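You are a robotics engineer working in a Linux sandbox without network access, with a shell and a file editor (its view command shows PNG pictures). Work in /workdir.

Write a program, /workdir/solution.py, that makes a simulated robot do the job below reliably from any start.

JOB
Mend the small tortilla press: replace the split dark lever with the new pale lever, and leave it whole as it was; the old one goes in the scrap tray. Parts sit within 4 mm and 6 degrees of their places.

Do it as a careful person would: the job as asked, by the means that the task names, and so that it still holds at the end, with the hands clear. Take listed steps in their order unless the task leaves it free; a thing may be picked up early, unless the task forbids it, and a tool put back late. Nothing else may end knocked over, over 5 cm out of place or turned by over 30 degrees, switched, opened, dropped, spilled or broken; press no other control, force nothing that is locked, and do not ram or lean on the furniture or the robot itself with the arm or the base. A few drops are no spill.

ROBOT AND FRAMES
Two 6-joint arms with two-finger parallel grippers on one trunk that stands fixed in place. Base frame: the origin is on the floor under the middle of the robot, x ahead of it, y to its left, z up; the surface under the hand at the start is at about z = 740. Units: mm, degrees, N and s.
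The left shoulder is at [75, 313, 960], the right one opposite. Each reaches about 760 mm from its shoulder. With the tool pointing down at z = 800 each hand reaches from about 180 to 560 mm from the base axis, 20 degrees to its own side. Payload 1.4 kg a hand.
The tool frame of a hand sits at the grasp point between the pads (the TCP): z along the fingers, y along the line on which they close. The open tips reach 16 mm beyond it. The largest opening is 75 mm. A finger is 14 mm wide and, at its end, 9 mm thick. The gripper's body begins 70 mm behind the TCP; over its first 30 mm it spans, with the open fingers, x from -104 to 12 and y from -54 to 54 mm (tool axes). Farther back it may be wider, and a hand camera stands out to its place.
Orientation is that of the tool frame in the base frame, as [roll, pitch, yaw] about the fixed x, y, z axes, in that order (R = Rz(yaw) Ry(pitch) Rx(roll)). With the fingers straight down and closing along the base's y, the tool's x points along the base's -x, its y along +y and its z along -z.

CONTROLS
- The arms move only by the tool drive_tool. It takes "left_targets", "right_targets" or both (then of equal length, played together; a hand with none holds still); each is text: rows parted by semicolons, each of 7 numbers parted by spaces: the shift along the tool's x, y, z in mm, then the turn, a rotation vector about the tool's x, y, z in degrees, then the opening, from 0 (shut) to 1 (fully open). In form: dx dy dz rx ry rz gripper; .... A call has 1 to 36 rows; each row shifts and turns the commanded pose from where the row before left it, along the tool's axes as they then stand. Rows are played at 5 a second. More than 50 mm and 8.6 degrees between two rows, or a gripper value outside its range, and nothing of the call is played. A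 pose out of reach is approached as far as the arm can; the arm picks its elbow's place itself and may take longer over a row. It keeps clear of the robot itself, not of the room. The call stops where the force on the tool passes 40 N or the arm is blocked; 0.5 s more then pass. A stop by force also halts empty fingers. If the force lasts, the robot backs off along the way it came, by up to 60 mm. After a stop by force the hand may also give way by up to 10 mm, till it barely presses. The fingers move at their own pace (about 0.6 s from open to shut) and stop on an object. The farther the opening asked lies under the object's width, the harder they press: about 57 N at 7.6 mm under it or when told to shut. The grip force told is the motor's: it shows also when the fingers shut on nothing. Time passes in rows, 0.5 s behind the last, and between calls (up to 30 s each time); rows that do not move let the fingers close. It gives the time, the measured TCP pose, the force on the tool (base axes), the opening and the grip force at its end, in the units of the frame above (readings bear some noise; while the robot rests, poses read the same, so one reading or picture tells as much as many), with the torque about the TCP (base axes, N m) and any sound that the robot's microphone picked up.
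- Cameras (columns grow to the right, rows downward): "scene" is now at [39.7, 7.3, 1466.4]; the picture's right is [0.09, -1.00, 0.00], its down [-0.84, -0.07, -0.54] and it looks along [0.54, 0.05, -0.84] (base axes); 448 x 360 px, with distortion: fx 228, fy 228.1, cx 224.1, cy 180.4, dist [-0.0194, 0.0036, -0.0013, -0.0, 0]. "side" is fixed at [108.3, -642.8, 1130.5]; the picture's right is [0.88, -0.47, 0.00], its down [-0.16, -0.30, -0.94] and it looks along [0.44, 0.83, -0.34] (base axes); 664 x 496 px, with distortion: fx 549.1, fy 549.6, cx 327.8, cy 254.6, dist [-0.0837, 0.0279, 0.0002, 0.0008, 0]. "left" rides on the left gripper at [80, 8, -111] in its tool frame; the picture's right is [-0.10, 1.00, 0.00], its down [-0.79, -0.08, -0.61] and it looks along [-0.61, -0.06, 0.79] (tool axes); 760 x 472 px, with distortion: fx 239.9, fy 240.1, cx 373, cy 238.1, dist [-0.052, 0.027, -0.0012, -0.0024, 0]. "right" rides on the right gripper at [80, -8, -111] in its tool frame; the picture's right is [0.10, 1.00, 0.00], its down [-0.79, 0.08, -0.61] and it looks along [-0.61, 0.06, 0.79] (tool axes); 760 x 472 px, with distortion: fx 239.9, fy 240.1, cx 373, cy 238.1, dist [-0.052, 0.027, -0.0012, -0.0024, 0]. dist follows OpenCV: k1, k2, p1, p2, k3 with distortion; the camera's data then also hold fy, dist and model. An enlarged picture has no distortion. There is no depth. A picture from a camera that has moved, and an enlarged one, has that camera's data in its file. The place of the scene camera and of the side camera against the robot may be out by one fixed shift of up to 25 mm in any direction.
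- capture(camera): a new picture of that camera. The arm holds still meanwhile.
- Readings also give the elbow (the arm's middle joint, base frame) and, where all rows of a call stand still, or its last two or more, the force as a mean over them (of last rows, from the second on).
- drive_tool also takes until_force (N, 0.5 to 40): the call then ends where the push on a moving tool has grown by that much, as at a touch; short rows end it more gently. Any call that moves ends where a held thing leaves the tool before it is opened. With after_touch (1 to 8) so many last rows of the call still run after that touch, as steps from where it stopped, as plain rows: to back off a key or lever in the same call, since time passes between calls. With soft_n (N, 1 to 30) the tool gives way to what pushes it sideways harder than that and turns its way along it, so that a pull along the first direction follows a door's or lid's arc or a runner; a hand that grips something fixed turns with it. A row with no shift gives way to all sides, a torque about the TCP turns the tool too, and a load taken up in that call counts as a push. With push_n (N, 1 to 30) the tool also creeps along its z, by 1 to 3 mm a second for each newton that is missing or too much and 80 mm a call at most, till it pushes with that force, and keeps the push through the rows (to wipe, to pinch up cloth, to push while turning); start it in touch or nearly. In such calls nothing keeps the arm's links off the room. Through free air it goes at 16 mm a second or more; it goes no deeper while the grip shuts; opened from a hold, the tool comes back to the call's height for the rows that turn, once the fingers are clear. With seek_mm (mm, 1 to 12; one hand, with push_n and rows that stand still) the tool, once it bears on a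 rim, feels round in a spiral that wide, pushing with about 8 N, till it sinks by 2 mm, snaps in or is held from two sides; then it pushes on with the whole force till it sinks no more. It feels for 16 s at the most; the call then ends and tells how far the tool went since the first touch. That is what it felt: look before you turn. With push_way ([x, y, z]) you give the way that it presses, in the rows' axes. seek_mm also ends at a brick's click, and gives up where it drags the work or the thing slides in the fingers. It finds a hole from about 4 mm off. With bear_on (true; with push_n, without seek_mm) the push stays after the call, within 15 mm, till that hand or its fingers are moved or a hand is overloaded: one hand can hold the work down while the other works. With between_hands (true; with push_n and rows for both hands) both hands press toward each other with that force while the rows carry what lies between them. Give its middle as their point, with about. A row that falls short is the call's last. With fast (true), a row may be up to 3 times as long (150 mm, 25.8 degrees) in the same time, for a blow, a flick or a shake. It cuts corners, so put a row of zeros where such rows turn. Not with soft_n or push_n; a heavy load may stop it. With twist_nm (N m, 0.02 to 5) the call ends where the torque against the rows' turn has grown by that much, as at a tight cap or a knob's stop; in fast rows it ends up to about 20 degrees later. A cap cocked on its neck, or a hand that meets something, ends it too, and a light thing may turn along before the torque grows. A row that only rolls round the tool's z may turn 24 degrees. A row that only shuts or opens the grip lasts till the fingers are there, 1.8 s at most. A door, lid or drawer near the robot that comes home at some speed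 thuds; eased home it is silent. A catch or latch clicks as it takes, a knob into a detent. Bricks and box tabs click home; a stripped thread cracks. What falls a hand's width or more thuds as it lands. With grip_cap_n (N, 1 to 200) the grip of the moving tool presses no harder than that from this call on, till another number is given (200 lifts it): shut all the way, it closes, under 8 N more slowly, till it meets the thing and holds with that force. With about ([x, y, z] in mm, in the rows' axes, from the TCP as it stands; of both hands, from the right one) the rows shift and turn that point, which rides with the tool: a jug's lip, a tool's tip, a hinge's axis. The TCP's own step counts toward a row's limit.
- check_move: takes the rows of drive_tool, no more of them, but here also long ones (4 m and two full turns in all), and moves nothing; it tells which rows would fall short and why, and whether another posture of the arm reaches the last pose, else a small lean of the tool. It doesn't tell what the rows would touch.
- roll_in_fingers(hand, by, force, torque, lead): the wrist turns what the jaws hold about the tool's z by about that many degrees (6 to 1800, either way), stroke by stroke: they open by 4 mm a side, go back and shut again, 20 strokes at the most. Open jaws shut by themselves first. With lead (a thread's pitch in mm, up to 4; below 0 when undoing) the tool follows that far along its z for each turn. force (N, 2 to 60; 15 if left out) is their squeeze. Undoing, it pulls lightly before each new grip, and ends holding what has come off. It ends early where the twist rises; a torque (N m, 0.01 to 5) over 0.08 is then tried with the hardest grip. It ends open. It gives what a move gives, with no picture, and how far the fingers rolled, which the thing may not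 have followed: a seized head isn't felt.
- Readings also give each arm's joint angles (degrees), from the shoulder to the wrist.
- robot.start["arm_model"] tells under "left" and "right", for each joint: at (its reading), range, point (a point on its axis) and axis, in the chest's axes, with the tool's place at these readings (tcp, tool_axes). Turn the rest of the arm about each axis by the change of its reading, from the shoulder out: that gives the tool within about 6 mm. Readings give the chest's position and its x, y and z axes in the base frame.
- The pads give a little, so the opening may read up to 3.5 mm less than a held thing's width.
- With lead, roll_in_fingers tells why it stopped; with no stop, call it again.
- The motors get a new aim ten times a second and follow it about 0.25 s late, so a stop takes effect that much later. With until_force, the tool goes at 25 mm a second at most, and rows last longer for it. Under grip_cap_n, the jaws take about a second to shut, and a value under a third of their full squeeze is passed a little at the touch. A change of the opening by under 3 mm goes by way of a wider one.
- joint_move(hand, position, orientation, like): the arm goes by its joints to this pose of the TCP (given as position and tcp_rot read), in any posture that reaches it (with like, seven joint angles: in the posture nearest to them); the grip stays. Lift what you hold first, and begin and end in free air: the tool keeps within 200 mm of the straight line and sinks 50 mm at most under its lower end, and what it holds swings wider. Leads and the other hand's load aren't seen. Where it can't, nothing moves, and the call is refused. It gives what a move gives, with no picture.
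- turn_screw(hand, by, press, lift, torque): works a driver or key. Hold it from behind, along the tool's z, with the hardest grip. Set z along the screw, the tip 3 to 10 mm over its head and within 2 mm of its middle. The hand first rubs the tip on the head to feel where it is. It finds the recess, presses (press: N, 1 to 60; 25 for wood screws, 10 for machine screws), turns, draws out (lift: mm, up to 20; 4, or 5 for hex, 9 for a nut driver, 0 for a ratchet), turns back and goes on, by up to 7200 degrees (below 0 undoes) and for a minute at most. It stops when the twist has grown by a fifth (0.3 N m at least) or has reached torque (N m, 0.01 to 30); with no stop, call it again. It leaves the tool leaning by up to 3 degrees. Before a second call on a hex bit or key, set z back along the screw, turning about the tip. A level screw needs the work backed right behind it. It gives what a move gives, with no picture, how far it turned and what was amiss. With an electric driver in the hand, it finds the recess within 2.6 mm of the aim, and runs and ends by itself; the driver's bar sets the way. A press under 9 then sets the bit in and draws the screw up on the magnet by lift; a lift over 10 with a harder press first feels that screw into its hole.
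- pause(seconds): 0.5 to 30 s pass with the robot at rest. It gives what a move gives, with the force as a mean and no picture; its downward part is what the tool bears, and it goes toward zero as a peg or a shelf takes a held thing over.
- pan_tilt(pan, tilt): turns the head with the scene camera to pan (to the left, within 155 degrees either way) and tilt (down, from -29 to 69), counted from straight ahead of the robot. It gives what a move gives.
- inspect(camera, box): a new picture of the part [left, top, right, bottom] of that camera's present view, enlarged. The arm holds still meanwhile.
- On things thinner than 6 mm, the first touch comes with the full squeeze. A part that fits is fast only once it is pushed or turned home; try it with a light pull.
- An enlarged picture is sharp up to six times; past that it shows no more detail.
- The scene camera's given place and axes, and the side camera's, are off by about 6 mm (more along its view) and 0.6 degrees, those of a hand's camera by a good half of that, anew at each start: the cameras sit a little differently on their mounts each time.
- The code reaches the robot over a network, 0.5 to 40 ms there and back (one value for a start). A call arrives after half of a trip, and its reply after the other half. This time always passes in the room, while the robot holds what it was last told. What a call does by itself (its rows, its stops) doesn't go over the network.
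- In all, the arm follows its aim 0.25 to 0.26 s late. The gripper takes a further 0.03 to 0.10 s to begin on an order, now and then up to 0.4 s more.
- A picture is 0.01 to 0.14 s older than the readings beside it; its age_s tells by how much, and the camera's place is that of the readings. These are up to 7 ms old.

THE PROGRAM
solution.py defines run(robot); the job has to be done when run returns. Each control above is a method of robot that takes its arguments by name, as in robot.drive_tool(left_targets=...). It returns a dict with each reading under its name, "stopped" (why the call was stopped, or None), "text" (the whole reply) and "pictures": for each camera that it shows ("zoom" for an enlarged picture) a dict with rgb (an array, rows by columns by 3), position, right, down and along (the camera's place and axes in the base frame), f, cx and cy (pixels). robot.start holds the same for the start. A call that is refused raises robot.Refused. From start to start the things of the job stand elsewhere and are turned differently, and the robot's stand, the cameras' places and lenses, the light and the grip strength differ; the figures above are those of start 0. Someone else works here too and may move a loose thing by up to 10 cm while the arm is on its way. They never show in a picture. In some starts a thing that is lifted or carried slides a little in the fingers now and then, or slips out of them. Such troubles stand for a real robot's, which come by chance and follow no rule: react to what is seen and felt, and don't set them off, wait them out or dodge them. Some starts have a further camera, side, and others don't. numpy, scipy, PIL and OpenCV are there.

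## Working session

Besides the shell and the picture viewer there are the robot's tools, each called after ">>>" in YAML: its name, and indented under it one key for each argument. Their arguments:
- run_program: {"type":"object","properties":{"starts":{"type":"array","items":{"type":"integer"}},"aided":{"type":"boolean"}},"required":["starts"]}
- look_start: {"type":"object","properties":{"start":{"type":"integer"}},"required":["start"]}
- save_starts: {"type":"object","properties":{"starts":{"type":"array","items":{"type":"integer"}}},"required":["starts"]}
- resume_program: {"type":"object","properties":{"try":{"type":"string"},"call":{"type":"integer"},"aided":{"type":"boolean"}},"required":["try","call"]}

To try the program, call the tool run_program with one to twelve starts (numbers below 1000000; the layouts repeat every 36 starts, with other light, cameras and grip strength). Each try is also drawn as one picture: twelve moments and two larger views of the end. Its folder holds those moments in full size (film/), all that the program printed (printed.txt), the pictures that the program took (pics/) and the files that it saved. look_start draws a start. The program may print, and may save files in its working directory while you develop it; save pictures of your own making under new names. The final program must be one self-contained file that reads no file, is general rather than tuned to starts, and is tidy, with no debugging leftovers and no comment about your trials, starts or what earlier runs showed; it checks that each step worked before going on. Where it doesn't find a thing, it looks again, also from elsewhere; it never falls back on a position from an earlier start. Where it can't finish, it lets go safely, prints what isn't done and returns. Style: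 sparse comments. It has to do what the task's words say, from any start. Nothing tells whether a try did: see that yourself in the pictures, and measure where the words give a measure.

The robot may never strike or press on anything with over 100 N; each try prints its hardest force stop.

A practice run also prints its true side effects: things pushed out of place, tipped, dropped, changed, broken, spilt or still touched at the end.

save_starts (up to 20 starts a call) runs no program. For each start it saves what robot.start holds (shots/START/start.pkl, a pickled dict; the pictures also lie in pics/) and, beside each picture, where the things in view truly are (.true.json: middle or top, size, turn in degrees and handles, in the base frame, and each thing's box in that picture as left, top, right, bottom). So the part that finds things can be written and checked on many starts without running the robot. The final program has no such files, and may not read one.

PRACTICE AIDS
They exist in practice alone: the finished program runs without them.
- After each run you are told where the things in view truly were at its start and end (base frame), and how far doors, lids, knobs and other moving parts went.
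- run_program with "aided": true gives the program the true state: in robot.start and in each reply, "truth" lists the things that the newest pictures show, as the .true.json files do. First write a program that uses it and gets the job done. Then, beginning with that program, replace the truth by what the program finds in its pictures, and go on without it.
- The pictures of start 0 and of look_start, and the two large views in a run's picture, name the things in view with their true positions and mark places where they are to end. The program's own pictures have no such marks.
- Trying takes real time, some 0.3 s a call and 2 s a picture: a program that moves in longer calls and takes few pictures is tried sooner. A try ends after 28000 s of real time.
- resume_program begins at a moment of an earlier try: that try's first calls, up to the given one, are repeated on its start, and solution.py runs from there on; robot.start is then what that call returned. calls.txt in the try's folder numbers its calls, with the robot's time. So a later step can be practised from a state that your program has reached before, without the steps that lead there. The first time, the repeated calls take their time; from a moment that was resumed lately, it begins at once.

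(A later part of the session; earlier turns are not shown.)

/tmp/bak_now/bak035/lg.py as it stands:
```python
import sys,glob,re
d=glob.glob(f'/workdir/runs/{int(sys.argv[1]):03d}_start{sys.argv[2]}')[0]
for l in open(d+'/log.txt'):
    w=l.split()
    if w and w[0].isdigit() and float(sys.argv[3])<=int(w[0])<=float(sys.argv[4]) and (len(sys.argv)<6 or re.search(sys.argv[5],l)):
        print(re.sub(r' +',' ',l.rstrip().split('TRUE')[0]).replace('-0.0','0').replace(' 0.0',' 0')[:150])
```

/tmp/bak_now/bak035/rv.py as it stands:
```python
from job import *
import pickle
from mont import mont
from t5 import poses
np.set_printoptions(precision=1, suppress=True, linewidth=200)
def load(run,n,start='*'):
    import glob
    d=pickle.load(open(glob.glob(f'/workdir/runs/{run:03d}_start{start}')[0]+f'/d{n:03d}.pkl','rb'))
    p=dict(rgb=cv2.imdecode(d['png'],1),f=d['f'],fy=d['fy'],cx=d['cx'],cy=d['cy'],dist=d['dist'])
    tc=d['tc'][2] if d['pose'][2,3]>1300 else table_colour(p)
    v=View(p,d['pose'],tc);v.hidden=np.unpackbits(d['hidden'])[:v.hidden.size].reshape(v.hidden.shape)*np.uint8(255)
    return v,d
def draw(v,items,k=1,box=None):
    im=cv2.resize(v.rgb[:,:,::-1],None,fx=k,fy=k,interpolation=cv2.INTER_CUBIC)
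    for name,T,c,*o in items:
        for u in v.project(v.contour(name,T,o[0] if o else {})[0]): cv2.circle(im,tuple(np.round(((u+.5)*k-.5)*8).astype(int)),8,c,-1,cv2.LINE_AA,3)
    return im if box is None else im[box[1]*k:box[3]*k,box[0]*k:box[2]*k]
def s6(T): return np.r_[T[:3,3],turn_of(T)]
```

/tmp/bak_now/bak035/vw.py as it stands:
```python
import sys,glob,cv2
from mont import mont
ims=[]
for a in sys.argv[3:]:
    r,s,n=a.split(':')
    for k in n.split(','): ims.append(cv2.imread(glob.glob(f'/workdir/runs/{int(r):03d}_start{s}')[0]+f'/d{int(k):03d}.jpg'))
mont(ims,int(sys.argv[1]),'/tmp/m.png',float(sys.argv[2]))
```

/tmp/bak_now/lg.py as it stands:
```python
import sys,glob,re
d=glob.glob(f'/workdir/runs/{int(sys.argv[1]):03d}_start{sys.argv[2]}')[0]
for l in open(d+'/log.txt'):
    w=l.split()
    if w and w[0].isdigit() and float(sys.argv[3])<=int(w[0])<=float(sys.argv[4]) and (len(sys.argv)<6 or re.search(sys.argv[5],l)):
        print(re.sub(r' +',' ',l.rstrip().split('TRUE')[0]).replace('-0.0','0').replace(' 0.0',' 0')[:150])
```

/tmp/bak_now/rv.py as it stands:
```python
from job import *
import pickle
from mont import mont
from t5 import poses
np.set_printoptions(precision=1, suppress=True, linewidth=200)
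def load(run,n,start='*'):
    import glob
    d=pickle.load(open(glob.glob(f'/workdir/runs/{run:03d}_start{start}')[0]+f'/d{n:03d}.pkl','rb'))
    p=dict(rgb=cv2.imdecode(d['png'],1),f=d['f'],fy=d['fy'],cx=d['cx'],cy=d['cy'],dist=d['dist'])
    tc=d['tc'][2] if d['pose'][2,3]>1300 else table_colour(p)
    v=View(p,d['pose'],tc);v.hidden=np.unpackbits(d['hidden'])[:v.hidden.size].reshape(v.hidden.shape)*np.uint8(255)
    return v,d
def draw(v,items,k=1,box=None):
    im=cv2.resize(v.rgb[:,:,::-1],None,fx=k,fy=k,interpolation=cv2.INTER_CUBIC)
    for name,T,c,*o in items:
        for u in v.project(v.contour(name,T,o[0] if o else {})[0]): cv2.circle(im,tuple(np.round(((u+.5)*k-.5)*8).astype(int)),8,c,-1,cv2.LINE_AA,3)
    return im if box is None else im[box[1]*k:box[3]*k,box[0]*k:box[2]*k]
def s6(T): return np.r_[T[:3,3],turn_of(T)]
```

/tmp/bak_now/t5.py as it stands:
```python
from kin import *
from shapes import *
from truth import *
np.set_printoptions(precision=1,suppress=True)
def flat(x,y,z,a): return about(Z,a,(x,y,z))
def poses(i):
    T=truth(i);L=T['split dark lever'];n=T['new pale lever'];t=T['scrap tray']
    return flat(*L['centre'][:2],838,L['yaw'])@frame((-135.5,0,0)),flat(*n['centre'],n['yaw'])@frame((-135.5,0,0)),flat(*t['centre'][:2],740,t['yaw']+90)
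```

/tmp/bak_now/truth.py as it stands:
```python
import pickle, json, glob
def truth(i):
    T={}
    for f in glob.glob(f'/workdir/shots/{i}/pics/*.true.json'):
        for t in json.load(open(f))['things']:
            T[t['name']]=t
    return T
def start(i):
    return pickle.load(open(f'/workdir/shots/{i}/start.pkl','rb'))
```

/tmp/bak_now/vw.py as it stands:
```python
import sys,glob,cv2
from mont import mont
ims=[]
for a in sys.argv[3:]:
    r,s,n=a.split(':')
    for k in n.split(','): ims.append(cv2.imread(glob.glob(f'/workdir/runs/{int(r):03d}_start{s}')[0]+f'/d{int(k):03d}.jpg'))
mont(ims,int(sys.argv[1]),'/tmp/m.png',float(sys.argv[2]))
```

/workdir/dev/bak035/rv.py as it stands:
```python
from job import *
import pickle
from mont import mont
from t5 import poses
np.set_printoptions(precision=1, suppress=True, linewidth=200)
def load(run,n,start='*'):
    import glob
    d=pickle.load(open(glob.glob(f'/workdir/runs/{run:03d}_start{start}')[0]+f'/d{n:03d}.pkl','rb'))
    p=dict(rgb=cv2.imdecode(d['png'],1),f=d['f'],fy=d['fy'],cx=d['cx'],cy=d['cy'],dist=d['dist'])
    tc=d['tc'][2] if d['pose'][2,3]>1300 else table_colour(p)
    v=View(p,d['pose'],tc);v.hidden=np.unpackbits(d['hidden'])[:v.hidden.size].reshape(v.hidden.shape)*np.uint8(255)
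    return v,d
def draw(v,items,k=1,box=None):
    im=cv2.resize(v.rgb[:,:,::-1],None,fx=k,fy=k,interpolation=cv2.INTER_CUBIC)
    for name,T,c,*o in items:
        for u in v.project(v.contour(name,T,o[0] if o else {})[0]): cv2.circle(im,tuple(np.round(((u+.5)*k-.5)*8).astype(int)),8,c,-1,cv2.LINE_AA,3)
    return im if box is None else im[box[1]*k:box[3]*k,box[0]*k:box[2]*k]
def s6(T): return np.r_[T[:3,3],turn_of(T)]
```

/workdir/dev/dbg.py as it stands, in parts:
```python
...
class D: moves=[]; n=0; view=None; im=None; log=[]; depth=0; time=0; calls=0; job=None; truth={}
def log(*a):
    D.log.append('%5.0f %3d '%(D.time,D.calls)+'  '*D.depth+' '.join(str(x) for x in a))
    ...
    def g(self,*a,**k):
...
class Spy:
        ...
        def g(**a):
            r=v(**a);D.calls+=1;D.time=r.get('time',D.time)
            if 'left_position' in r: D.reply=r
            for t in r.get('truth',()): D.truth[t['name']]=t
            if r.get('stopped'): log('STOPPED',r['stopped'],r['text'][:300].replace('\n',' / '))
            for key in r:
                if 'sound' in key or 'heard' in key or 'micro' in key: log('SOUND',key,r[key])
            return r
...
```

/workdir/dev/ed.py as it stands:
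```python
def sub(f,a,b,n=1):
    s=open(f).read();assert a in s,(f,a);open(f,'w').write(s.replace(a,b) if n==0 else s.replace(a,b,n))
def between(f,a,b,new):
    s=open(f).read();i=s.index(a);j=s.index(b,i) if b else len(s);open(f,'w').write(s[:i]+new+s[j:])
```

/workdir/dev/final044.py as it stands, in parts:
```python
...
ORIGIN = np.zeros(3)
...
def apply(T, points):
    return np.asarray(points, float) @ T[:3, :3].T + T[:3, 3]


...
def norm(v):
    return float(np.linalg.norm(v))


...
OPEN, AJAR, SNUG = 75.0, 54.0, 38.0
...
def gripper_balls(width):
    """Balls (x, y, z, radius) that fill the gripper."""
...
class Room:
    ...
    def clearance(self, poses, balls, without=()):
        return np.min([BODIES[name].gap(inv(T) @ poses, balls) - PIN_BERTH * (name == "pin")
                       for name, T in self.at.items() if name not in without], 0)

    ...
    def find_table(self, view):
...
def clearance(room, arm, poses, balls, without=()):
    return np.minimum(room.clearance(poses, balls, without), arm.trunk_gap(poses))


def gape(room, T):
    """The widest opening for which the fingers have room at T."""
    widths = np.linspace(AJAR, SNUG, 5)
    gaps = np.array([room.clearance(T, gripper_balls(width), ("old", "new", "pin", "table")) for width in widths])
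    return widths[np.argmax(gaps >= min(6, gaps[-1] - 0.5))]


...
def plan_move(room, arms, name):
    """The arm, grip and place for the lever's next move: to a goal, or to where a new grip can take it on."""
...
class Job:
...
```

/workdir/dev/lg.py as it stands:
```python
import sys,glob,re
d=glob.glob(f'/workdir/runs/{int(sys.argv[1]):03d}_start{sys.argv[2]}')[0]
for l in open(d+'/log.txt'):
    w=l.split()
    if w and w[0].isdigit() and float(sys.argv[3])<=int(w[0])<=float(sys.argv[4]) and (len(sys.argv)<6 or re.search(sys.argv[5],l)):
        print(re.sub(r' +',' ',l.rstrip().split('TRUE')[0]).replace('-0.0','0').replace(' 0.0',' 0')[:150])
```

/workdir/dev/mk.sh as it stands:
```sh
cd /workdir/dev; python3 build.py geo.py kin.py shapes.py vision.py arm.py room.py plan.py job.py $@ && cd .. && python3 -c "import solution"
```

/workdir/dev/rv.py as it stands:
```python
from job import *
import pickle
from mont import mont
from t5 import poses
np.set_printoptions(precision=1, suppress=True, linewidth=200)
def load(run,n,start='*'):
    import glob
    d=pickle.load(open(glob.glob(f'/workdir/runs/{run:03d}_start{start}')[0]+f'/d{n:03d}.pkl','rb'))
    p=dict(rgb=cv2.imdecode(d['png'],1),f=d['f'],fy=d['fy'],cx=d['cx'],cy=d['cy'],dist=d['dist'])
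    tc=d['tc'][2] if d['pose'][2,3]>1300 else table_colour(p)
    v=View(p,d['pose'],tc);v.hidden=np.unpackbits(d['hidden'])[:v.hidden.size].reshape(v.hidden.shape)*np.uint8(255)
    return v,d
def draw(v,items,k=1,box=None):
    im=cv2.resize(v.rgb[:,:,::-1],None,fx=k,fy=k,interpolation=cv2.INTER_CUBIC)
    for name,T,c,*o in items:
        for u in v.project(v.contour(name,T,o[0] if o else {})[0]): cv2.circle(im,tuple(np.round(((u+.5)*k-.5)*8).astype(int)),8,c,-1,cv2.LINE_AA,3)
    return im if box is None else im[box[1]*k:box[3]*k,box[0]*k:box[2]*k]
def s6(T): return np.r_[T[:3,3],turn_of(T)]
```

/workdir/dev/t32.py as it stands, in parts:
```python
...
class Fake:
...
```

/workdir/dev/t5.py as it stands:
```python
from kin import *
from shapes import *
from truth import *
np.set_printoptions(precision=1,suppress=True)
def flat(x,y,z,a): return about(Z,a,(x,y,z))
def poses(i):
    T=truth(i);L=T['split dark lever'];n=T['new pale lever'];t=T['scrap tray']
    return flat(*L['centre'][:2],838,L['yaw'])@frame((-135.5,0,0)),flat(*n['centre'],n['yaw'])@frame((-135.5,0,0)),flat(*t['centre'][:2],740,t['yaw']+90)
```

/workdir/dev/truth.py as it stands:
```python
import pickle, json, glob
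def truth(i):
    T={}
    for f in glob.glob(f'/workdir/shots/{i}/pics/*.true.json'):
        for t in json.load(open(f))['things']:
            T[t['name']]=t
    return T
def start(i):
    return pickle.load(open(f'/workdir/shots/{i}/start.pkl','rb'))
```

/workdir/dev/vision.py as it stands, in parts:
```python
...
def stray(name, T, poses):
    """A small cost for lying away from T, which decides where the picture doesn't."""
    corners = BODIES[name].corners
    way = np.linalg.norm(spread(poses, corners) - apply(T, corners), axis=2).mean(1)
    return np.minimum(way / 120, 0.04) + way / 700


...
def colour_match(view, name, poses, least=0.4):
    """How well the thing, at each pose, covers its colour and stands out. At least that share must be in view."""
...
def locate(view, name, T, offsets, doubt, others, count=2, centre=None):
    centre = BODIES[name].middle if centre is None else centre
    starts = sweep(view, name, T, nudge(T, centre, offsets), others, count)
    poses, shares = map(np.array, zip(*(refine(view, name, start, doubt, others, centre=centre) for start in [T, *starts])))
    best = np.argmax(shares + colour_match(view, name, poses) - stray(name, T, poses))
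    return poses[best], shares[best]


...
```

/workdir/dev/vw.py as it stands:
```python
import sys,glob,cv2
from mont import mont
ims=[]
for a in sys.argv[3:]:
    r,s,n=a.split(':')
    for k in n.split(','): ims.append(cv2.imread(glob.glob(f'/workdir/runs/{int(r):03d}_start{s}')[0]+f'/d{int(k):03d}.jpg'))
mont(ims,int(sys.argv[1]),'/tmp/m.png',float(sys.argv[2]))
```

```bash
cd /workdir/dev; cat > t47.py <<'E'
from rv import *
import sys
res=pickle.load(open(f'/tmp/cands_{sys.argv[1]}.pkl','rb'))
marks=[ORIGIN,X*100]
for w in (1,0.5,0.25,0.1,0):
    errs=[];bad=[]
    for a,out in res:
        P=np.concatenate([o[0] for o in out]);S=np.concatenate([o[1] for o in out])
        ref=P[S.argmax()]
        for poses,sh,c,st in out:
            i=np.argmax(sh+w*c-st)
            e=np.linalg.norm(apply(poses[i],marks)-apply(ref,marks),axis=1)[0]
            errs.append(e)
            if e>2.5: bad.append((a,round(e,1),round(sh[i],2),round(S.max(),2)))
    errs=np.array(errs);print(w,len(errs),[(t,int((errs>t).sum())) for t in (0.5,1,1.5,2.5,4,7)])
    if w in(1,0.1,0): print(bad[:30])
E
python3 t47.py press
```

```text
1 3909 [(0.5, 166), (1, 85), (1.5, 59), (2.5, 28), (4, 20), (7, 16)]
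[((40, 114, 12), np.float64(7.6), np.float64(0.53), np.float64(0.68)), ((40, 114, 12), np.float64(7.6), np.float64(0.53), np.float64(0.68)), ((40, 114, 12), np.float64(2.9), np.float64(0.58), np.float64(0.68)), ((40, 116, 36), np.float64(3.0), np.float64(0.59), np.float64(0.67)), ((41, 126, 12), np.float64(7.7), np.float64(0.5), np.float64(0.69)), ((41, 126, 12), np.float64(9.9), np.float64(0.47), np.float64(0.69)), ((42, 137, 12), np.float64(9.8), np.float64(0.5), np.float64(0.72)), ((42, 139, 12), np.float64(7.6), np.float64(0.5), np.float64(0.68)), ((42, 139, 27), np.float64(5.0), np.float64(0.55), np.float64(0.71)), ((42, 139, 27), np.float64(5.1), np.float64(0.55), np.float64(0.71)), ((42, 141, 12), np.float64(3.5), np.float64(0.64), np.float64(0.67)), ((42, 141, 12), np.float64(3.6), np.float64(0.64), np.float64(0.67)), ((42, 141, 12), np.float64(3.4), np.float64(0.64), np.float64(0.67)), ((42, 142, 30), np.float64(2.8), np.float64(0.73), np.float64(0.74)), ((42, 143, 9), np.float64(15.4), np.float64(0.75), np.float64(0.77)), ((42, 143, 9), np.float64(15.0), np.float64(0.72), np.float64(0.77)), ((42, 143, 9), np.float64(15.1), np.float64(0.75), np.float64(0.77)), ((42, 143, 10), np.float64(23.7), np.float64(0.76), np.float64(0.77)), ((42, 143, 10), np.float64(26.1), np.float64(0.73), np.float64(0.77)), ((42, 143, 33), np.float64(10.4), np.float64(0.75), np.float64(0.76)), ((42, 143, 33), np.float64(17.4), np.float64(0.73), np.float64(0.76)), ((42, 143, 33), np.float64(10.4), np.float64(0.75), np.float64(0.76)), ((42, 143, 34), np.float64(6.8), np.float64(0.8), np.float64(0.82)), ((42, 143, 34), np.float64(6.8), np.float64(0.8), np.float64(0.82)), ((43, 153, 42), np.float64(8.9), np.float64(0.66), np.float64(0.66)), ((43, 153, 42), np.float64(9.0), np.float64(0.66),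 np.float64(0.66)), ((43, 153, 42), np.float64(3.0), np.float64(0.65), np.float64(0.66)), ((43, 163, 52), np.float64(2.9), np.float64(0.65), np.float64(0.69))]
0.5 3909 [(0.5, 129), (1, 60), (1.5, 39), (2.5, 16), (4, 12), (7, 10)]
0.25 3909 [(0.5, 118), (1, 51), (1.5, 36), (2.5, 17), (4, 13), (7, 10)]
0.1 3909 [(0.5, 114), (1, 50), (1.5, 35), (2.5, 15), (4, 13), (7, 10)]
[((42, 141, 12), np.float64(3.4), np.float64(0.64), np.float64(0.67)), ((42, 143, 9), np.float64(15.3), np.float64(0.75), np.float64(0.77)), ((42, 143, 9), np.float64(15.0), np.float64(0.72), np.float64(0.77)), ((42, 143, 9), np.float64(15.1), np.float64(0.75), np.float64(0.77)), ((42, 143, 10), np.float64(23.7), np.float64(0.76), np.float64(0.77)), ((42, 143, 10), np.float64(26.1), np.float64(0.73), np.float64(0.77)), ((42, 143, 33), np.float64(10.4), np.float64(0.75), np.float64(0.76)), ((42, 143, 33), np.float64(10.5), np.float64(0.75), np.float64(0.76)), ((42, 143, 33), np.float64(10.4), np.float64(0.75), np.float64(0.76)), ((42, 143, 34), np.float64(6.8), np.float64(0.8), np.float64(0.82)), ((42, 143, 34), np.float64(6.8), np.float64(0.8), np.float64(0.82)), ((42, 143, 34), np.float64(6.0), np.float64(0.78), np.float64(0.82)), ((43, 153, 42), np.float64(8.9), np.float64(0.66), np.float64(0.66)), ((43, 153, 42), np.float64(9.0), np.float64(0.66), np.float64(0.66)), ((43, 153, 42), np.float64(3.0), np.float64(0.65), np.float64(0.66))]
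0 3909 [(0.5, 113), (1, 48), (1.5, 33), (2.5, 14), (4, 13), (7, 10)]
[((42, 143, 9), np.float64(15.3), np.float64(0.75), np.float64(0.77)), ((42, 143, 9), np.float64(15.0), np.float64(0.72), np.float64(0.77)), ((42, 143, 9), np.float64(15.1), np.float64(0.75), np.float64(0.77)), ((42, 143, 10), np.float64(23.7), np.float64(0.76), np.float64(0.77)), ((42, 143, 10), np.float64(26.1), np.float64(0.73), np.float64(0.77)), ((42, 143, 33), np.float64(10.4), np.float64(0.75), np.float64(0.76)), ((42, 143, 33), np.float64(10.5), np.float64(0.75), np.float64(0.76)), ((42, 143, 33), np.float64(10.4), np.float64(0.75), np.float64(0.76)), ((42, 143, 34), np.float64(6.8), np.float64(0.8), np.float64(0.82)), ((42, 143, 34), np.float64(6.8), np.float64(0.8), np.float64(0.82)), ((42, 143, 34), np.float64(6.0), np.float64(0.78), np.float64(0.82)), ((43, 153, 42), np.float64(8.9), np.float64(0.66), np.float64(0.66)), ((43, 153, 42), np.float64(9.0), np.float64(0.66), np.float64(0.66)), ((43, 153, 42), np.float64(3.0), np.float64(0.65), np.float64(0.66))]
```

```bash
cd /workdir/dev; python3 vw.py 3 0.8 42:143:9,10,33,34 43:153:42 42:141:12; python3 lg.py 42 143 50 100 '#|settle|finger|fork|knob'; python3 lg.py 43 153 0 1000 '#4[123] '
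```

```text
 57 21 #5 press q0.69 c0.70 d -0.7 -2.1 0.1 0.3 -0.1 -0.2
 57 21 #5 old q0.82 c0.45 d -0.1 0.2 0 0 0 -0.1
 57 21 #5 pin q0.62 c0.45 d -0.1 -1.0 0 0 0 0.5
 57 21 fork out 1.0 old -0.1 
 57 21 grasp_knob
 65 24 #6 press q0.79 c0.63 d 2.0 2.4 2.2 0 -0.3 0.3
 70 28 settle 0.5 [ 0.1 0.3 -0. ] F [-1.0, 1.0, 0.3]
 70 29 #7 press q0.73 c0.70 d 0.1 -0.9 -0.7 -0.2 0.2 0
 74 30 fingers 0 22.8 20.1
 78 33 settle 1.4 [-1. -0.6 0.3] F [0.5, 0.4, -0.9]
 78 34 #8 press q0.75 c0.75 d 1.0 0.1 0.4 0 -0.1 0
 82 36 settle 1.6 [-1.2 -0.8 0.2] F [1.0, -0.5, 0.2]
 82 37 #9 press q0.75 c0.69 d 2.1 -0.5 1.0 -0.2 -0.1 -0.1
 88 41 settle 1.2 [-0.4 -1. -0.1] F [1.6, 2.0, -0.9]
 88 42 #10 press q0.71 c0.58 d 0.9 -3.4 0.8 -0.1 -0.2 0.9
 90 43 fingers 32.8 32.7 0.1
 92 44 fingers 54.0 53.9 0.1
 392 206 #41 new q0.64 c0.56 d -0.5 0.5 4.6 0 5.0 -0.3
 392 206 #41 press q0.79 c0.47 d 3.3 1.6 0.5 0.2 -0.2 -0.1
 400 211 #42 new q0.63 c0.71 d 0 0 0 0 0.1 0
 400 211 #42 press q0.67 c0.34 d 0.3 0.1 -0.1 -0.1 -0.3 0
 416 220 #43 new q0.76 c0.72 d 0 0 -0.1 -0.1 -0.1 -0.1
 416 220 #43 press q0.93 c0.31 d -0.6 -0.2 0.6 0.2 0.1 0
```

View /tmp/m.png

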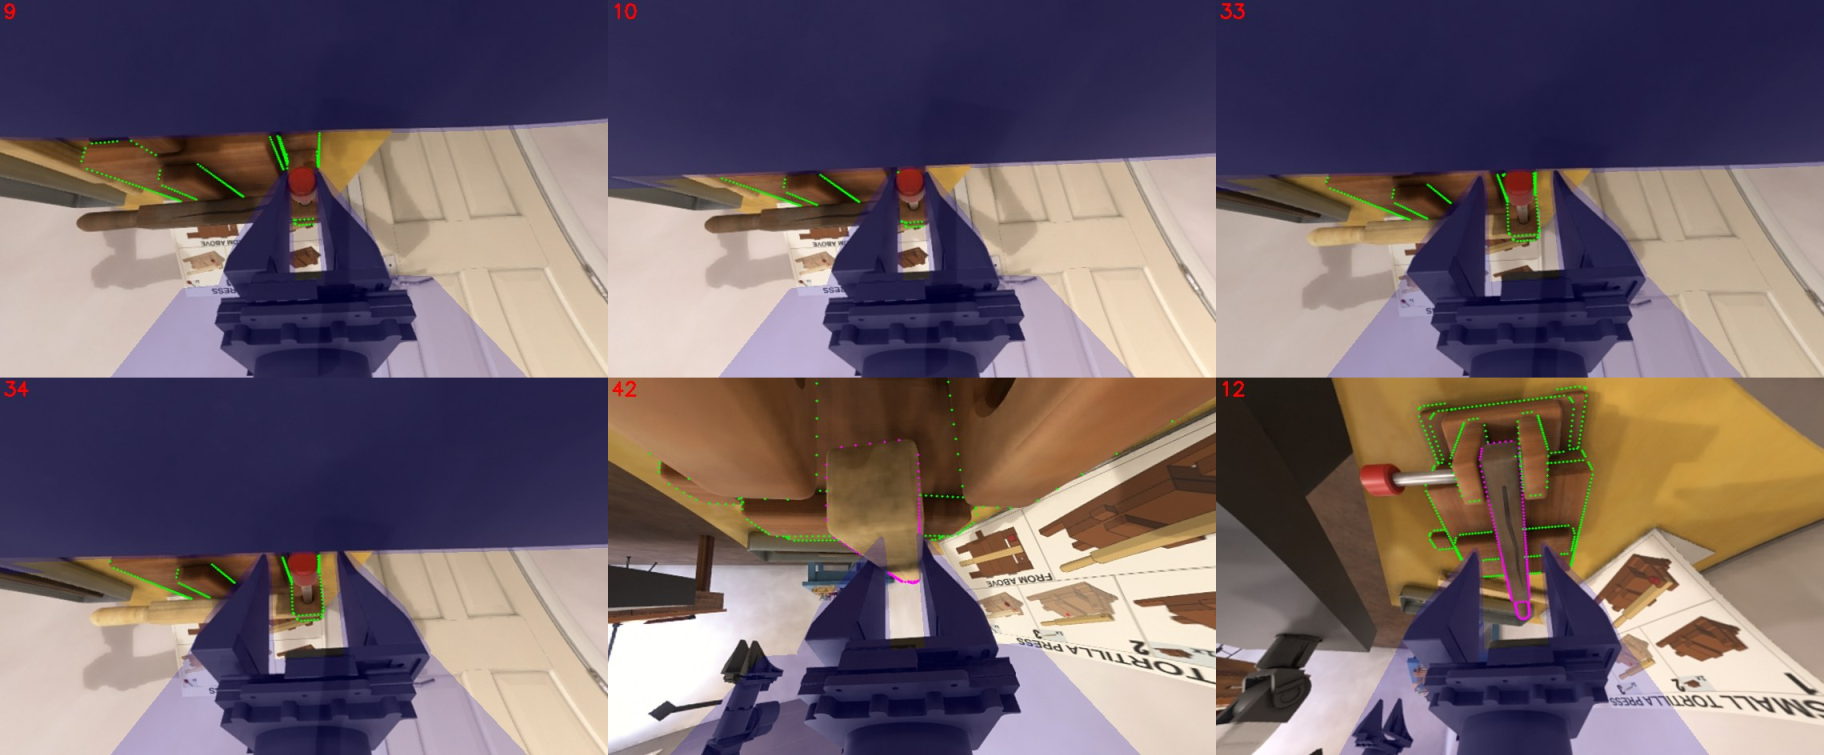

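```bash
cd /workdir/dev; python3 t46.py tray; python3 t47.py tray | cut -c1-900; python3 t46.py pin; python3 t47.py pin | cut -c1-900
```

```text
45
1 135 [(0.5, 71), (1, 59), (1.5, 52), (2.5, 38), (4, 21), (7, 10)]
[((40, 108, 15), np.float64(4.8), np.float64(0.78), np.float64(0.88)), ((40, 109, 19), np.float64(2.5), np.float64(0.72), np.float64(0.78)), ((40, 111, 25), np.float64(3.0), np.float64(0.87), np.float64(0.89)), ((40, 112, 15), np.float64(18.0), np.float64(0.81), np.float64(0.87)), ((40, 113, 19), np.float64(3.5), np.float64(0.86), np.float64(0.87)), ((40, 113, 19), np.float64(3.9), np.float64(0.86), np.float64(0.87)), ((40, 118, 20), np.float64(11.5), np.float64(0.69), np.float64(0.82)), ((40, 118, 20), np.float64(11.7), np.float64(0.69), np.float64(0.82)), ((40, 118, 20), np.float64(11.6), np.float64(0.68), np.float64(0.82)), ((41, 121, 20), np.float64(2.7), np.float64(0.7), np.float64(0.8)), ((41, 121, 20), np.float64(2.6), np.float64(0.73), np.float64(0.8)), ((41, 124, 15), np.float64(3.1), np.float64(0.85), np.float64(0.88)), ((41, 125, 19), np.float64(5.8), np.float64(0.91), np.floa
0.5 135 [(0.5, 68), (1, 56), (1.5, 50), (2.5, 35), (4, 19), (7, 7)]
0.25 135 [(0.5, 67), (1, 55), (1.5, 49), (2.5, 35), (4, 20), (7, 8)]
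0.1 135 [(0.5, 67), (1, 55), (1.5, 51), (2.5, 37), (4, 25), (7, 10)]
[((40, 108, 15), np.float64(4.8), np.float64(0.78), np.float64(0.88)), ((40, 109, 19), np.float64(2.5), np.float64(0.72), np.float64(0.78)), ((40, 111, 25), np.float64(10.2), np.float64(0.87), np.float64(0.89)), ((40, 111, 25), np.float64(7.9), np.float64(0.87), np.float64(0.89)), ((40, 112, 15), np.float64(18.0), np.float64(0.81), np.float64(0.87)), ((40, 113, 19), np.float64(3.5), np.float64(0.86), np.float64(0.87)), ((40, 113, 19), np.float64(3.9), np.float64(0.86), np.float64(0.87)), ((40, 117, 48), np.float64(5.2), np.float64(0.73), np.float64(0.81)), ((40, 117, 48), np.float64(5.3), np.float64(0.73), np.float64(0.81)), ((40, 118, 20), np.float64(6.6), np.float64(0.76), np.float64(0.82)), ((41, 121, 20), np.float64(5.4), np.float64(0.75), np.float64(0.8)), ((41, 121, 20), np.float64(9.4), np.float64(0.8), np.float64(0.8)), ((41, 123, 19), np.float64(4.1), np.float64(0.86), np.float6
0 135 [(0.5, 68), (1, 57), (1.5, 53), (2.5, 39), (4, 28), (7, 11)]
[((40, 108, 15), np.float64(4.8), np.float64(0.78), np.float64(0.88)), ((40, 109, 19), np.float64(2.5), np.float64(0.72), np.float64(0.78)), ((40, 111, 25), np.float64(6.8), np.float64(0.87), np.float64(0.89)), ((40, 111, 25), np.float64(10.2), np.float64(0.87), np.float64(0.89)), ((40, 111, 25), np.float64(7.9), np.float64(0.87), np.float64(0.89)), ((40, 112, 15), np.float64(18.0), np.float64(0.81), np.float64(0.87)), ((40, 113, 19), np.float64(3.5), np.float64(0.86), np.float64(0.87)), ((40, 113, 19), np.float64(3.9), np.float64(0.86), np.float64(0.87)), ((40, 116, 19), np.float64(8.3), np.float64(0.84), np.float64(0.84)), ((40, 117, 48), np.float64(5.2), np.float64(0.73), np.float64(0.81)), ((40, 117, 48), np.float64(5.3), np.float64(0.73), np.float64(0.81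)), ((40, 118, 20), np.float64(6.6), np.float64(0.76), np.float64(0.82)), ((41, 121, 20), np.float64(5.4), np.float64(0.75), np.flo
221
1 663 [(0.5, 439), (1, 370), (1.5, 275), (2.5, 133), (4, 57), (7, 23)]
[((40, 108, 28), np.float64(2.9), np.float64(0.64), np.float64(0.81)), ((40, 108, 36), np.float64(2.7), np.float64(0.73), np.float64(0.73)), ((40, 108, 36), np.float64(4.2), np.float64(0.72), np.float64(0.73)), ((40, 109, 26), np.float64(2.9), np.float64(0.79), np.float64(0.86)), ((40, 109, 35), np.float64(3.3), np.float64(0.48), np.float64(0.84)), ((40, 109, 48), np.float64(3.4), np.float64(0.42), np.float64(0.52)), ((40, 110, 27), np.float64(2.8), np.float64(0.75), np.float64(0.85)), ((40, 110, 35), np.float64(5.3), np.float64(0.33), np.float64(0.84)), ((40, 110, 48), np.float64(3.6), np.float64(0.47), np.float64(0.6)), ((40, 111, 21), np.float64(3.5), np.float64(0.66), np.float64(0.72)), ((40, 111, 47), np.float64(2.9), np.float64(0.55), np.float64(0.7)), ((40, 112, 32), np.float64(4.2), np.float64(0.57), np.float64(0.75)), ((40, 112, 37), np.float64(4.0), np.float64(0.43), np.float64
0.5 663 [(0.5, 439), (1, 370), (1.5, 275), (2.5, 133), (4, 58), (7, 25)]
0.25 663 [(0.5, 435), (1, 366), (1.5, 269), (2.5, 128), (4, 56), (7, 25)]
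0.1 663 [(0.5, 434), (1, 365), (1.5, 268), (2.5, 126), (4, 50), (7, 22)]
[((40, 108, 28), np.float64(2.9), np.float64(0.64), np.float64(0.81)), ((40, 108, 36), np.float64(2.7), np.float64(0.73), np.float64(0.73)), ((40, 108, 36), np.float64(4.2), np.float64(0.72), np.float64(0.73)), ((40, 109, 26), np.float64(2.9), np.float64(0.79), np.float64(0.86)), ((40, 109, 35), np.float64(3.3), np.float64(0.48), np.float64(0.84)), ((40, 109, 48), np.float64(3.4), np.float64(0.42), np.float64(0.52)), ((40, 110, 27), np.float64(2.8), np.float64(0.75), np.float64(0.85)), ((40, 110, 35), np.float64(22.2), np.float64(0.73), np.float64(0.84)), ((40, 110, 48), np.float64(3.6), np.float64(0.47), np.float64(0.6)), ((40, 111, 21), np.float64(3.5), np.float64(0.66), np.float64(0.72)), ((40, 111, 47), np.float64(2.9), np.float64(0.55), np.float64(0.7)), ((40, 112, 32), np.float64(4.2), np.float64(0.57), np.float64(0.75)), ((40, 112, 37), np.float64(4.0), np.float64(0.43), np.float6
0 663 [(0.5, 433), (1, 365), (1.5, 270), (2.5, 129), (4, 55), (7, 29)]
[((40, 108, 28), np.float64(2.9), np.float64(0.64), np.float64(0.81)), ((40, 108, 36), np.float64(2.7), np.float64(0.73), np.float64(0.73)), ((40, 108, 36), np.float64(4.2), np.float64(0.72), np.float64(0.73)), ((40, 109, 26), np.float64(2.9), np.float64(0.79), np.float64(0.86)), ((40, 109, 35), np.float64(3.3), np.float64(0.48), np.float64(0.84)), ((40, 109, 48), np.float64(3.4), np.float64(0.42), np.float64(0.52)), ((40, 110, 27), np.float64(2.8), np.float64(0.75), np.float64(0.85)), ((40, 110, 35), np.float64(22.2), np.float64(0.73), np.float64(0.84)), ((40, 110, 48), np.float64(3.6), np.float64(0.47), np.float64(0.6)), ((40, 111, 11), np.float64(25.2), np.float64(0.6), np.float64(0.66)), ((40, 111, 21), np.float64(3.5), np.float64(0.66), np.float64(0.72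)), ((40, 111, 47), np.float64(2.9), np.float64(0.55), np.float64(0.7)), ((40, 112, 32), np.float64(4.2), np.float64(0.57), np.float6
```

```bash
cd /workdir/dev; cat t32.py; python3 lg.py 38 102 0 2000 'hunt|!!|plan|STOP' | head -30; ls ../runs/038_start102/*.jpg | tail -30 | xargs -n1 basename | tr '\n' ' '
```

```text
from rv import *
import glob,re,os
from truth import start
class Fake:
    def __init__(s,st): s.start=st
    def pan_tilt(s,**k): pass
def layout(i):
    f=f'/tmp/lay{i}.pkl'
    d=sorted(glob.glob(f'/workdir/runs/02[3-7]_start{i}'))[-1];run=int(d.split('/')[-1][:3])
    j=Job(Fake(start(i)));m=j.room
    if not os.path.exists(f):
        v,dd=load(run,1,i);m.find_table(v);m.look=lambda *a:v;m.survey(None);pickle.dump((m.at,m.top),open(f,'wb'))
    m.at,m.top=pickle.load(open(f,'rb'))
    b=[np.array(re.findall(r'-?\d+\.\d*',l.split('bias')[1]),float) for l in open(d+'/log.txt') if ' bias ' in l]
    for a,x in zip((j.right,j.left),b):
        a.bias[3:]=x[:3];a.shift=x[3:]
        a.q=a.joints_for(grip((330,BASE[a.hand][1]*.3,900),0,12));a.origin=(a.pose-tool_at(a.hand,a.q))[:3,3]
    m.at['robot']=frame(np.mean([a.origin for a in j.arms],0))
    return j
if __name__=='__main__':
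  import sys
  for i in list(map(int,sys.argv[1:])) or [i for i in range(36) if i!=30]:
    j=layout(i);m=j.room;o=f'{i} x{m.at["press"][0,3]:.0f} c{seating_costs(m,j.left,"old").min():.1f}'
    if j.too_far(): m.move('press',frame(-26*m.at['press'][:3,1])@m.at['press']);o+=f' pull c{seating_costs(m,j.left,"old").min():.1f}'
    m.at['pin']=m.at['press']@resting_pin(56)
    m.on_side=bool(os.environ.get('SIDE'))
    for name in ('old','new'):
        for k in range(4):
            try: a,g,pl,fin=plan_move(m,j.arms,name)[:4]
            except Trouble as e: o+=' X';break
            el=min(a.joints_for(frame(Z*z)@T@g)[2] for z in (0,40) for T in (m.at[name],pl))
            o+=f' |{name[0]} {a.hand[0]}{g[0,3]:.0f}/{180*(g[0,0]>0)}/{np.degrees(np.arccos(-g[2,2])):.0f}'+('' if fin in('scrap','seat') else ' '+fin[0])+(f' e{el:.0f}' if el<45 else '')
            if m.on_side and fin=='turn':
                T=leaned(a,pl)@g;o+=f' at {apply(pl,X*121).round()} h{heading(pl[:,0]):.0f} lee {a.leeway(T):.0f} gap {clearance(m,a,T,gripper_balls(SNUG),("new","table")):.0f} q {a.joints_for(T).round()}'
            m.at[name]=pl
            if fin not in('relay','drag'): break
    print(o,flush=True)
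 15 7 hunt press [493.5 176.3 797.9] -58.1 [([495.0, 195.0, 798.0], -58.0)]
 15 7 hunt tray [ 471.1 -162.3 773. ] -0.5 [([462.0, -150.0, 757.0], -90.0)]
 15 7 hunt new [433.3 -49.5 754. ] -8.1 [([423.0, -37.0, 754.0], -8.0)]
 15 8 hunt new [429.8 -49.6 754. ] -8.2 [([423.0, -37.0, 754.0], -8.0)]
 98 51 plan left x 62.0 tw 0 p 30 from [441.9 285. 838. ] -58 to [ 336.8 -161.2 758. ] 0 scrap
 120 63 !! scrap Trouble('drop')
 134 70 hunt press [493.5 176.4 797.9] -58.0 [([495.0, 195.0, 798.0], -58.0)]
 134 70 hunt tray [ 471.3 -164.3 773. ] 0.1 [([462.0, -151.0, 757.0], -90.0)]
 134 70 hunt old [473.2 -90.2 754. ] -1.9 [([466.0, -77.0, 754.0], -2.0)]
 134 71 hunt old [472.8 -91.3 754. ] -2.1 [([466.0, -77.0, 754.0], -2.0)]
 134 71 hunt new [431.1 -47.8 754. ] -7.2 [([423.0, -35.0, 754.0], -7.0)]
 134 72 hunt new [429.9 -48.2 754. ] -7.2 [([423.0, -35.0, 754.0], -7.0)]
 147 76 !! move_lever Trouble('no way found to move the dark lever')
 157 80 hunt press [493.5 176.4 797.9] -58.0 [([495.0, 195.0, 798.0], -58.0)]
 157 80 hunt tray [ 471.4 -164.4 773. ] 0.1 [([462.0, -151.0, 757.0], -90.0)]
 157 80 hunt old [473.3 -90.3 754. ] -1.9 [([466.0, -77.0, 754.0], -2.0)]
 157 81 hunt old [472.9 -91.2 754. ] -2.2 [([466.0, -77.0, 754.0], -2.0)]
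 157 81 hunt new [431.1 -47.9 754. ] -7.1 [([423.0, -35.0, 754.0], -7.0)]
 157 82 hunt new [429.9 -48.2 754. ] -7.2 [([423.0, -35.0, 754.0], -7.0)]
 171 86 !! move_lever Trouble('no way found to move the dark lever')
 185 93 hunt press [493.5 176.3 797.9] -58.1 [([495.0, 195.0, 798.0], -58.0)]
 185 93 hunt tray [ 471.3 -164.3 773. ] 0.1 [([462.0, -151.0, 757.0], -90.0)]
 185 93 hunt old [473. -90.2 754. ] -1.9 [([466.0, -77.0, 754.0], -2.0)]
 185 94 hunt old [473. -91.2 754. ] -2.1 [([466.0, -77.0, 754.0], -2.0)]
 185 94 hunt new [431.1 -47.8 754. ] -7.1 [([423.0, -35.0, 754.0], -7.0)]
 185 95 hunt new [429.9 -48.2 754. ] -7.2 [([423.0, -35.0, 754.0], -7.0)]
 198 99 !! move_lever Trouble('no way found to move the dark lever')
 207 103 hunt press [493.5 176.3 797.9] -58.1 [([495.0, 195.0, 798.0], -58.0)]
 207 103 hunt tray [ 471.3 -164.3 773. ] 0.1 [([462.0, -151.0, 757.0], -90.0)]
 207 103 hunt old [473.1 -90.3 754. ] -1.9 [([466.0, -77.0, 754.0], -2.0)]
d058.jpg d059.jpg d060.jpg d061.jpg d062.jpg d063.jpg d064.jpg d065.jpg d066.jpg d067.jpg d068.jpg d069.jpg d070.jpg d071.jpg d072.jpg d073.jpg d074.jpg hole134.jpg hole14.jpg hole156.jpg hole184.jpg hole206.jpg hole230.jpg hole260.jpg hole287.jpg hole312.jpg hole335.jpg hole357.jpg hole387.jpg hole412.jpg 
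```

```bash
cd /workdir/dev; cat > t48.py <<'E'
from rv import *
import glob,re,sys
from t32 import Fake
from truth import start
run,st,n=map(int,sys.argv[1:4])
j=Job(Fake(start(st%36)));m=j.room
v,_=load(run,1,st);m.find_table(v)
v,d=load(run,n,st);m.at=dict(d['at'])
b=[np.array(re.findall(r'-?\d+\.\d*',l.split('bias')[1]),float) for l in open(f'/workdir/runs/{run:03d}_start{st}/log.txt') if ' bias ' in l]
for a,x in zip((j.right,j.left),b):
    a.bias[3:]=x[:3];a.shift=x[3:]
for name in ('old','new','old','new'):
    try: a,g,pl,fin=plan_move(m,j.arms,name)
    except Trouble as e: print(e);continue
    print(name,a.hand,g[0,3],180*(g[0,0]>0),round(np.degrees(np.arccos(-g[2,2]))),s6(m.at[name]),'->',s6(pl),fin,'gape',gape(m,m.at[name]@g),'gap',m.clearance(m.at[name]@g,gripper_balls(SNUG),(name,'table')))
    m.at[name]=pl
E
python3 t48.py 38 102 74; python3 vw.py 2 1.5 38:102:74,72
```

```text
no way found to move the dark lever
new left 62.0 0 17 [296.6 -31.4 754.    0.    0.   -7.2] -> [442.5 286.  838.    0.    0.  -58. ] seat gape 54.0 gap 4.4669260213719895
no way found to move the dark lever
new left 62.0 0 24 [442.5 286.  838.    0.    0.  -58. ] -> [442.5 286.  838.    0.    0.  -58. ] seat gape 54.0 gap 23.950999965931388
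```

View /tmp/m.png

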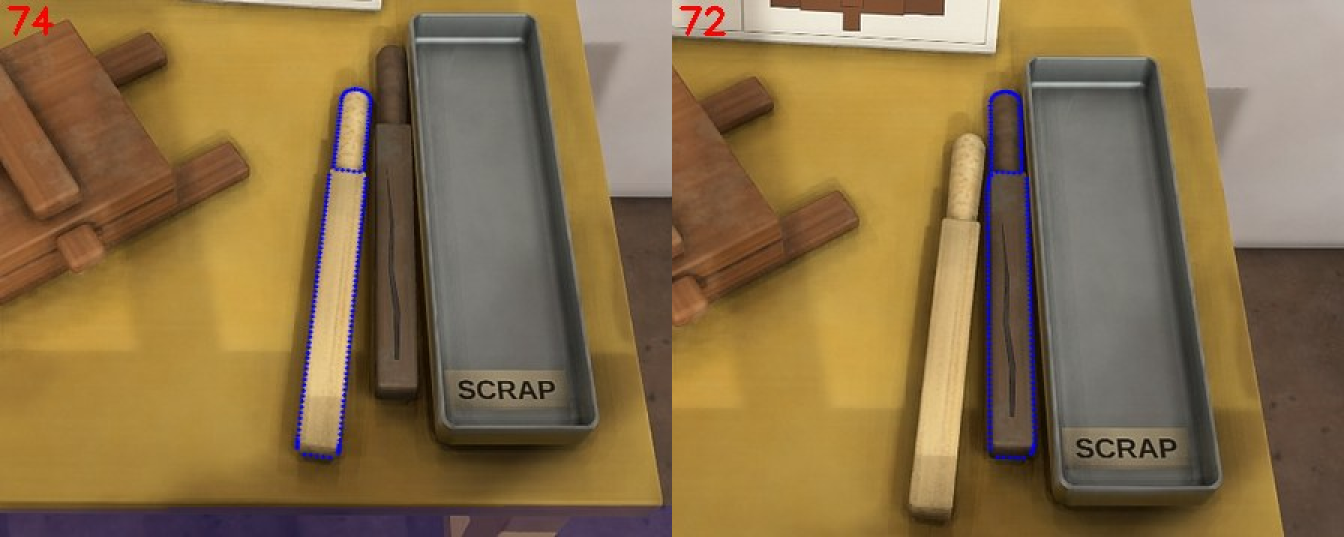

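```bash
cd /workdir/dev; PYTHONPATH=. python3 - <<'E'
from ed import *
sub('vision.py','''    best = np.argmax(shares + colour_match(view, name, poses) - stray(name, T, poses))
''','''    trust = 0.2 if name == "press" else 1  # the press fills a close view, so its colour tells little
    best = np.argmax(shares + trust * colour_match(view, name, poses) - stray(name, T, poses))
''')
E
python3 t45.py | cut -c1-120; sh mk.sh dbg.py
```

```text
/workdir/runs/045_start182/pics/179_left.png
held 0.8653103694984323 [-0.1 -0.1  2.9 -0.   5.  -0.2]
159_left 0.73 [0.5] [-0.9 -1.4 -1.1 -0.4 -0.1 -0.1] lever [0.5 1.  2.  0.3 0.1 0.1]
159_left 0.73 [0.5] [-0.9 -1.4 -1.1 -0.4 -0.1 -0.1] lever [0.5 1.  2.  0.3 0.1 0.1]
159_left 0.73 [0.5] [-0.9 -1.4 -1.1 -0.4 -0.1 -0.1] lever [0.5 1.  2.  0.3 0.1 0.1]
159_left 0.73 [0.5] [-0.9 -1.4 -1.1 -0.4 -0.1 -0.1] lever [0.5 1.  2.  0.3 0.1 0.1]
159_left 0.73 [0.5] [-0.9 -1.4 -1.1 -0.4 -0.1 -0.1] lever [0.5 1.  2.  0.3 0.1 0.1]
159_left 0.73 [0.5] [-0.9 -1.4 -1.1 -0.4 -0.1 -0.1] lever [0.5 1.  2.  0.3 0.1 0.1]
159_left 0.73 [0.5] [-0.9 -1.4 -1.1 -0.4 -0.1 -0.1] lever [0.5 1.  2.  0.3 0.1 0.1]
159_left 0.73 [0.5] [-0.9 -1.4 -1.1 -0.4 -0.1 -0.1] lever [0.5 1.  2.  0.3 0.1 0.1]
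held 0.8766788804599565 [ 0.2 -0.3  2.   0.   4.8 -0.2]
169_left 0.69 [0.4] [-1.4 -1.3 -1.1 -0.3 -0.  -0.1] lever [-3.  -1.1 -0.3  0.5 -0.1  0.1]
169_left 0.69 [0.4] [-1.4 -1.3 -1.1 -0.3 -0.  -0.1] lever [-2.9 -1.1 -0.3  0.5 -0.1  0.1]
169_left 0.69 [0.4] [-1.4 -1.3 -1.  -0.4 -0.  -0.1] lever [-2.9 -1.1 -0.3  0.5 -0.1  0.1]
169_left 0.69 [0.4] [-1.4 -1.3 -1.1 -0.4 -0.  -0.1] lever [-2.9 -1.1 -0.3  0.5 -0.1  0.1]
169_left 0.69 [0.4] [-1.4 -1.3 -1.1 -0.4 -0.  -0.1] lever [-2.9 -1.1 -0.3  0.5 -0.1  0.1]
169_left 0.69 [0.4] [-1.4 -1.3 -1.1 -0.4 -0.  -0.1] lever [-2.9 -1.1 -0.3  0.5 -0.1  0.1]
169_left 0.69 [0.4] [-1.4 -1.3 -1.1 -0.3 -0.  -0.1] lever [-2.9 -1.1 -0.3  0.5 -0.1  0.1]
169_left 0.69 [0.4] [-1.4 -1.3 -1.1 -0.4 -0.  -0.1] lever [-3.  -1.1 -0.3  0.5 -0.1  0.1]
```

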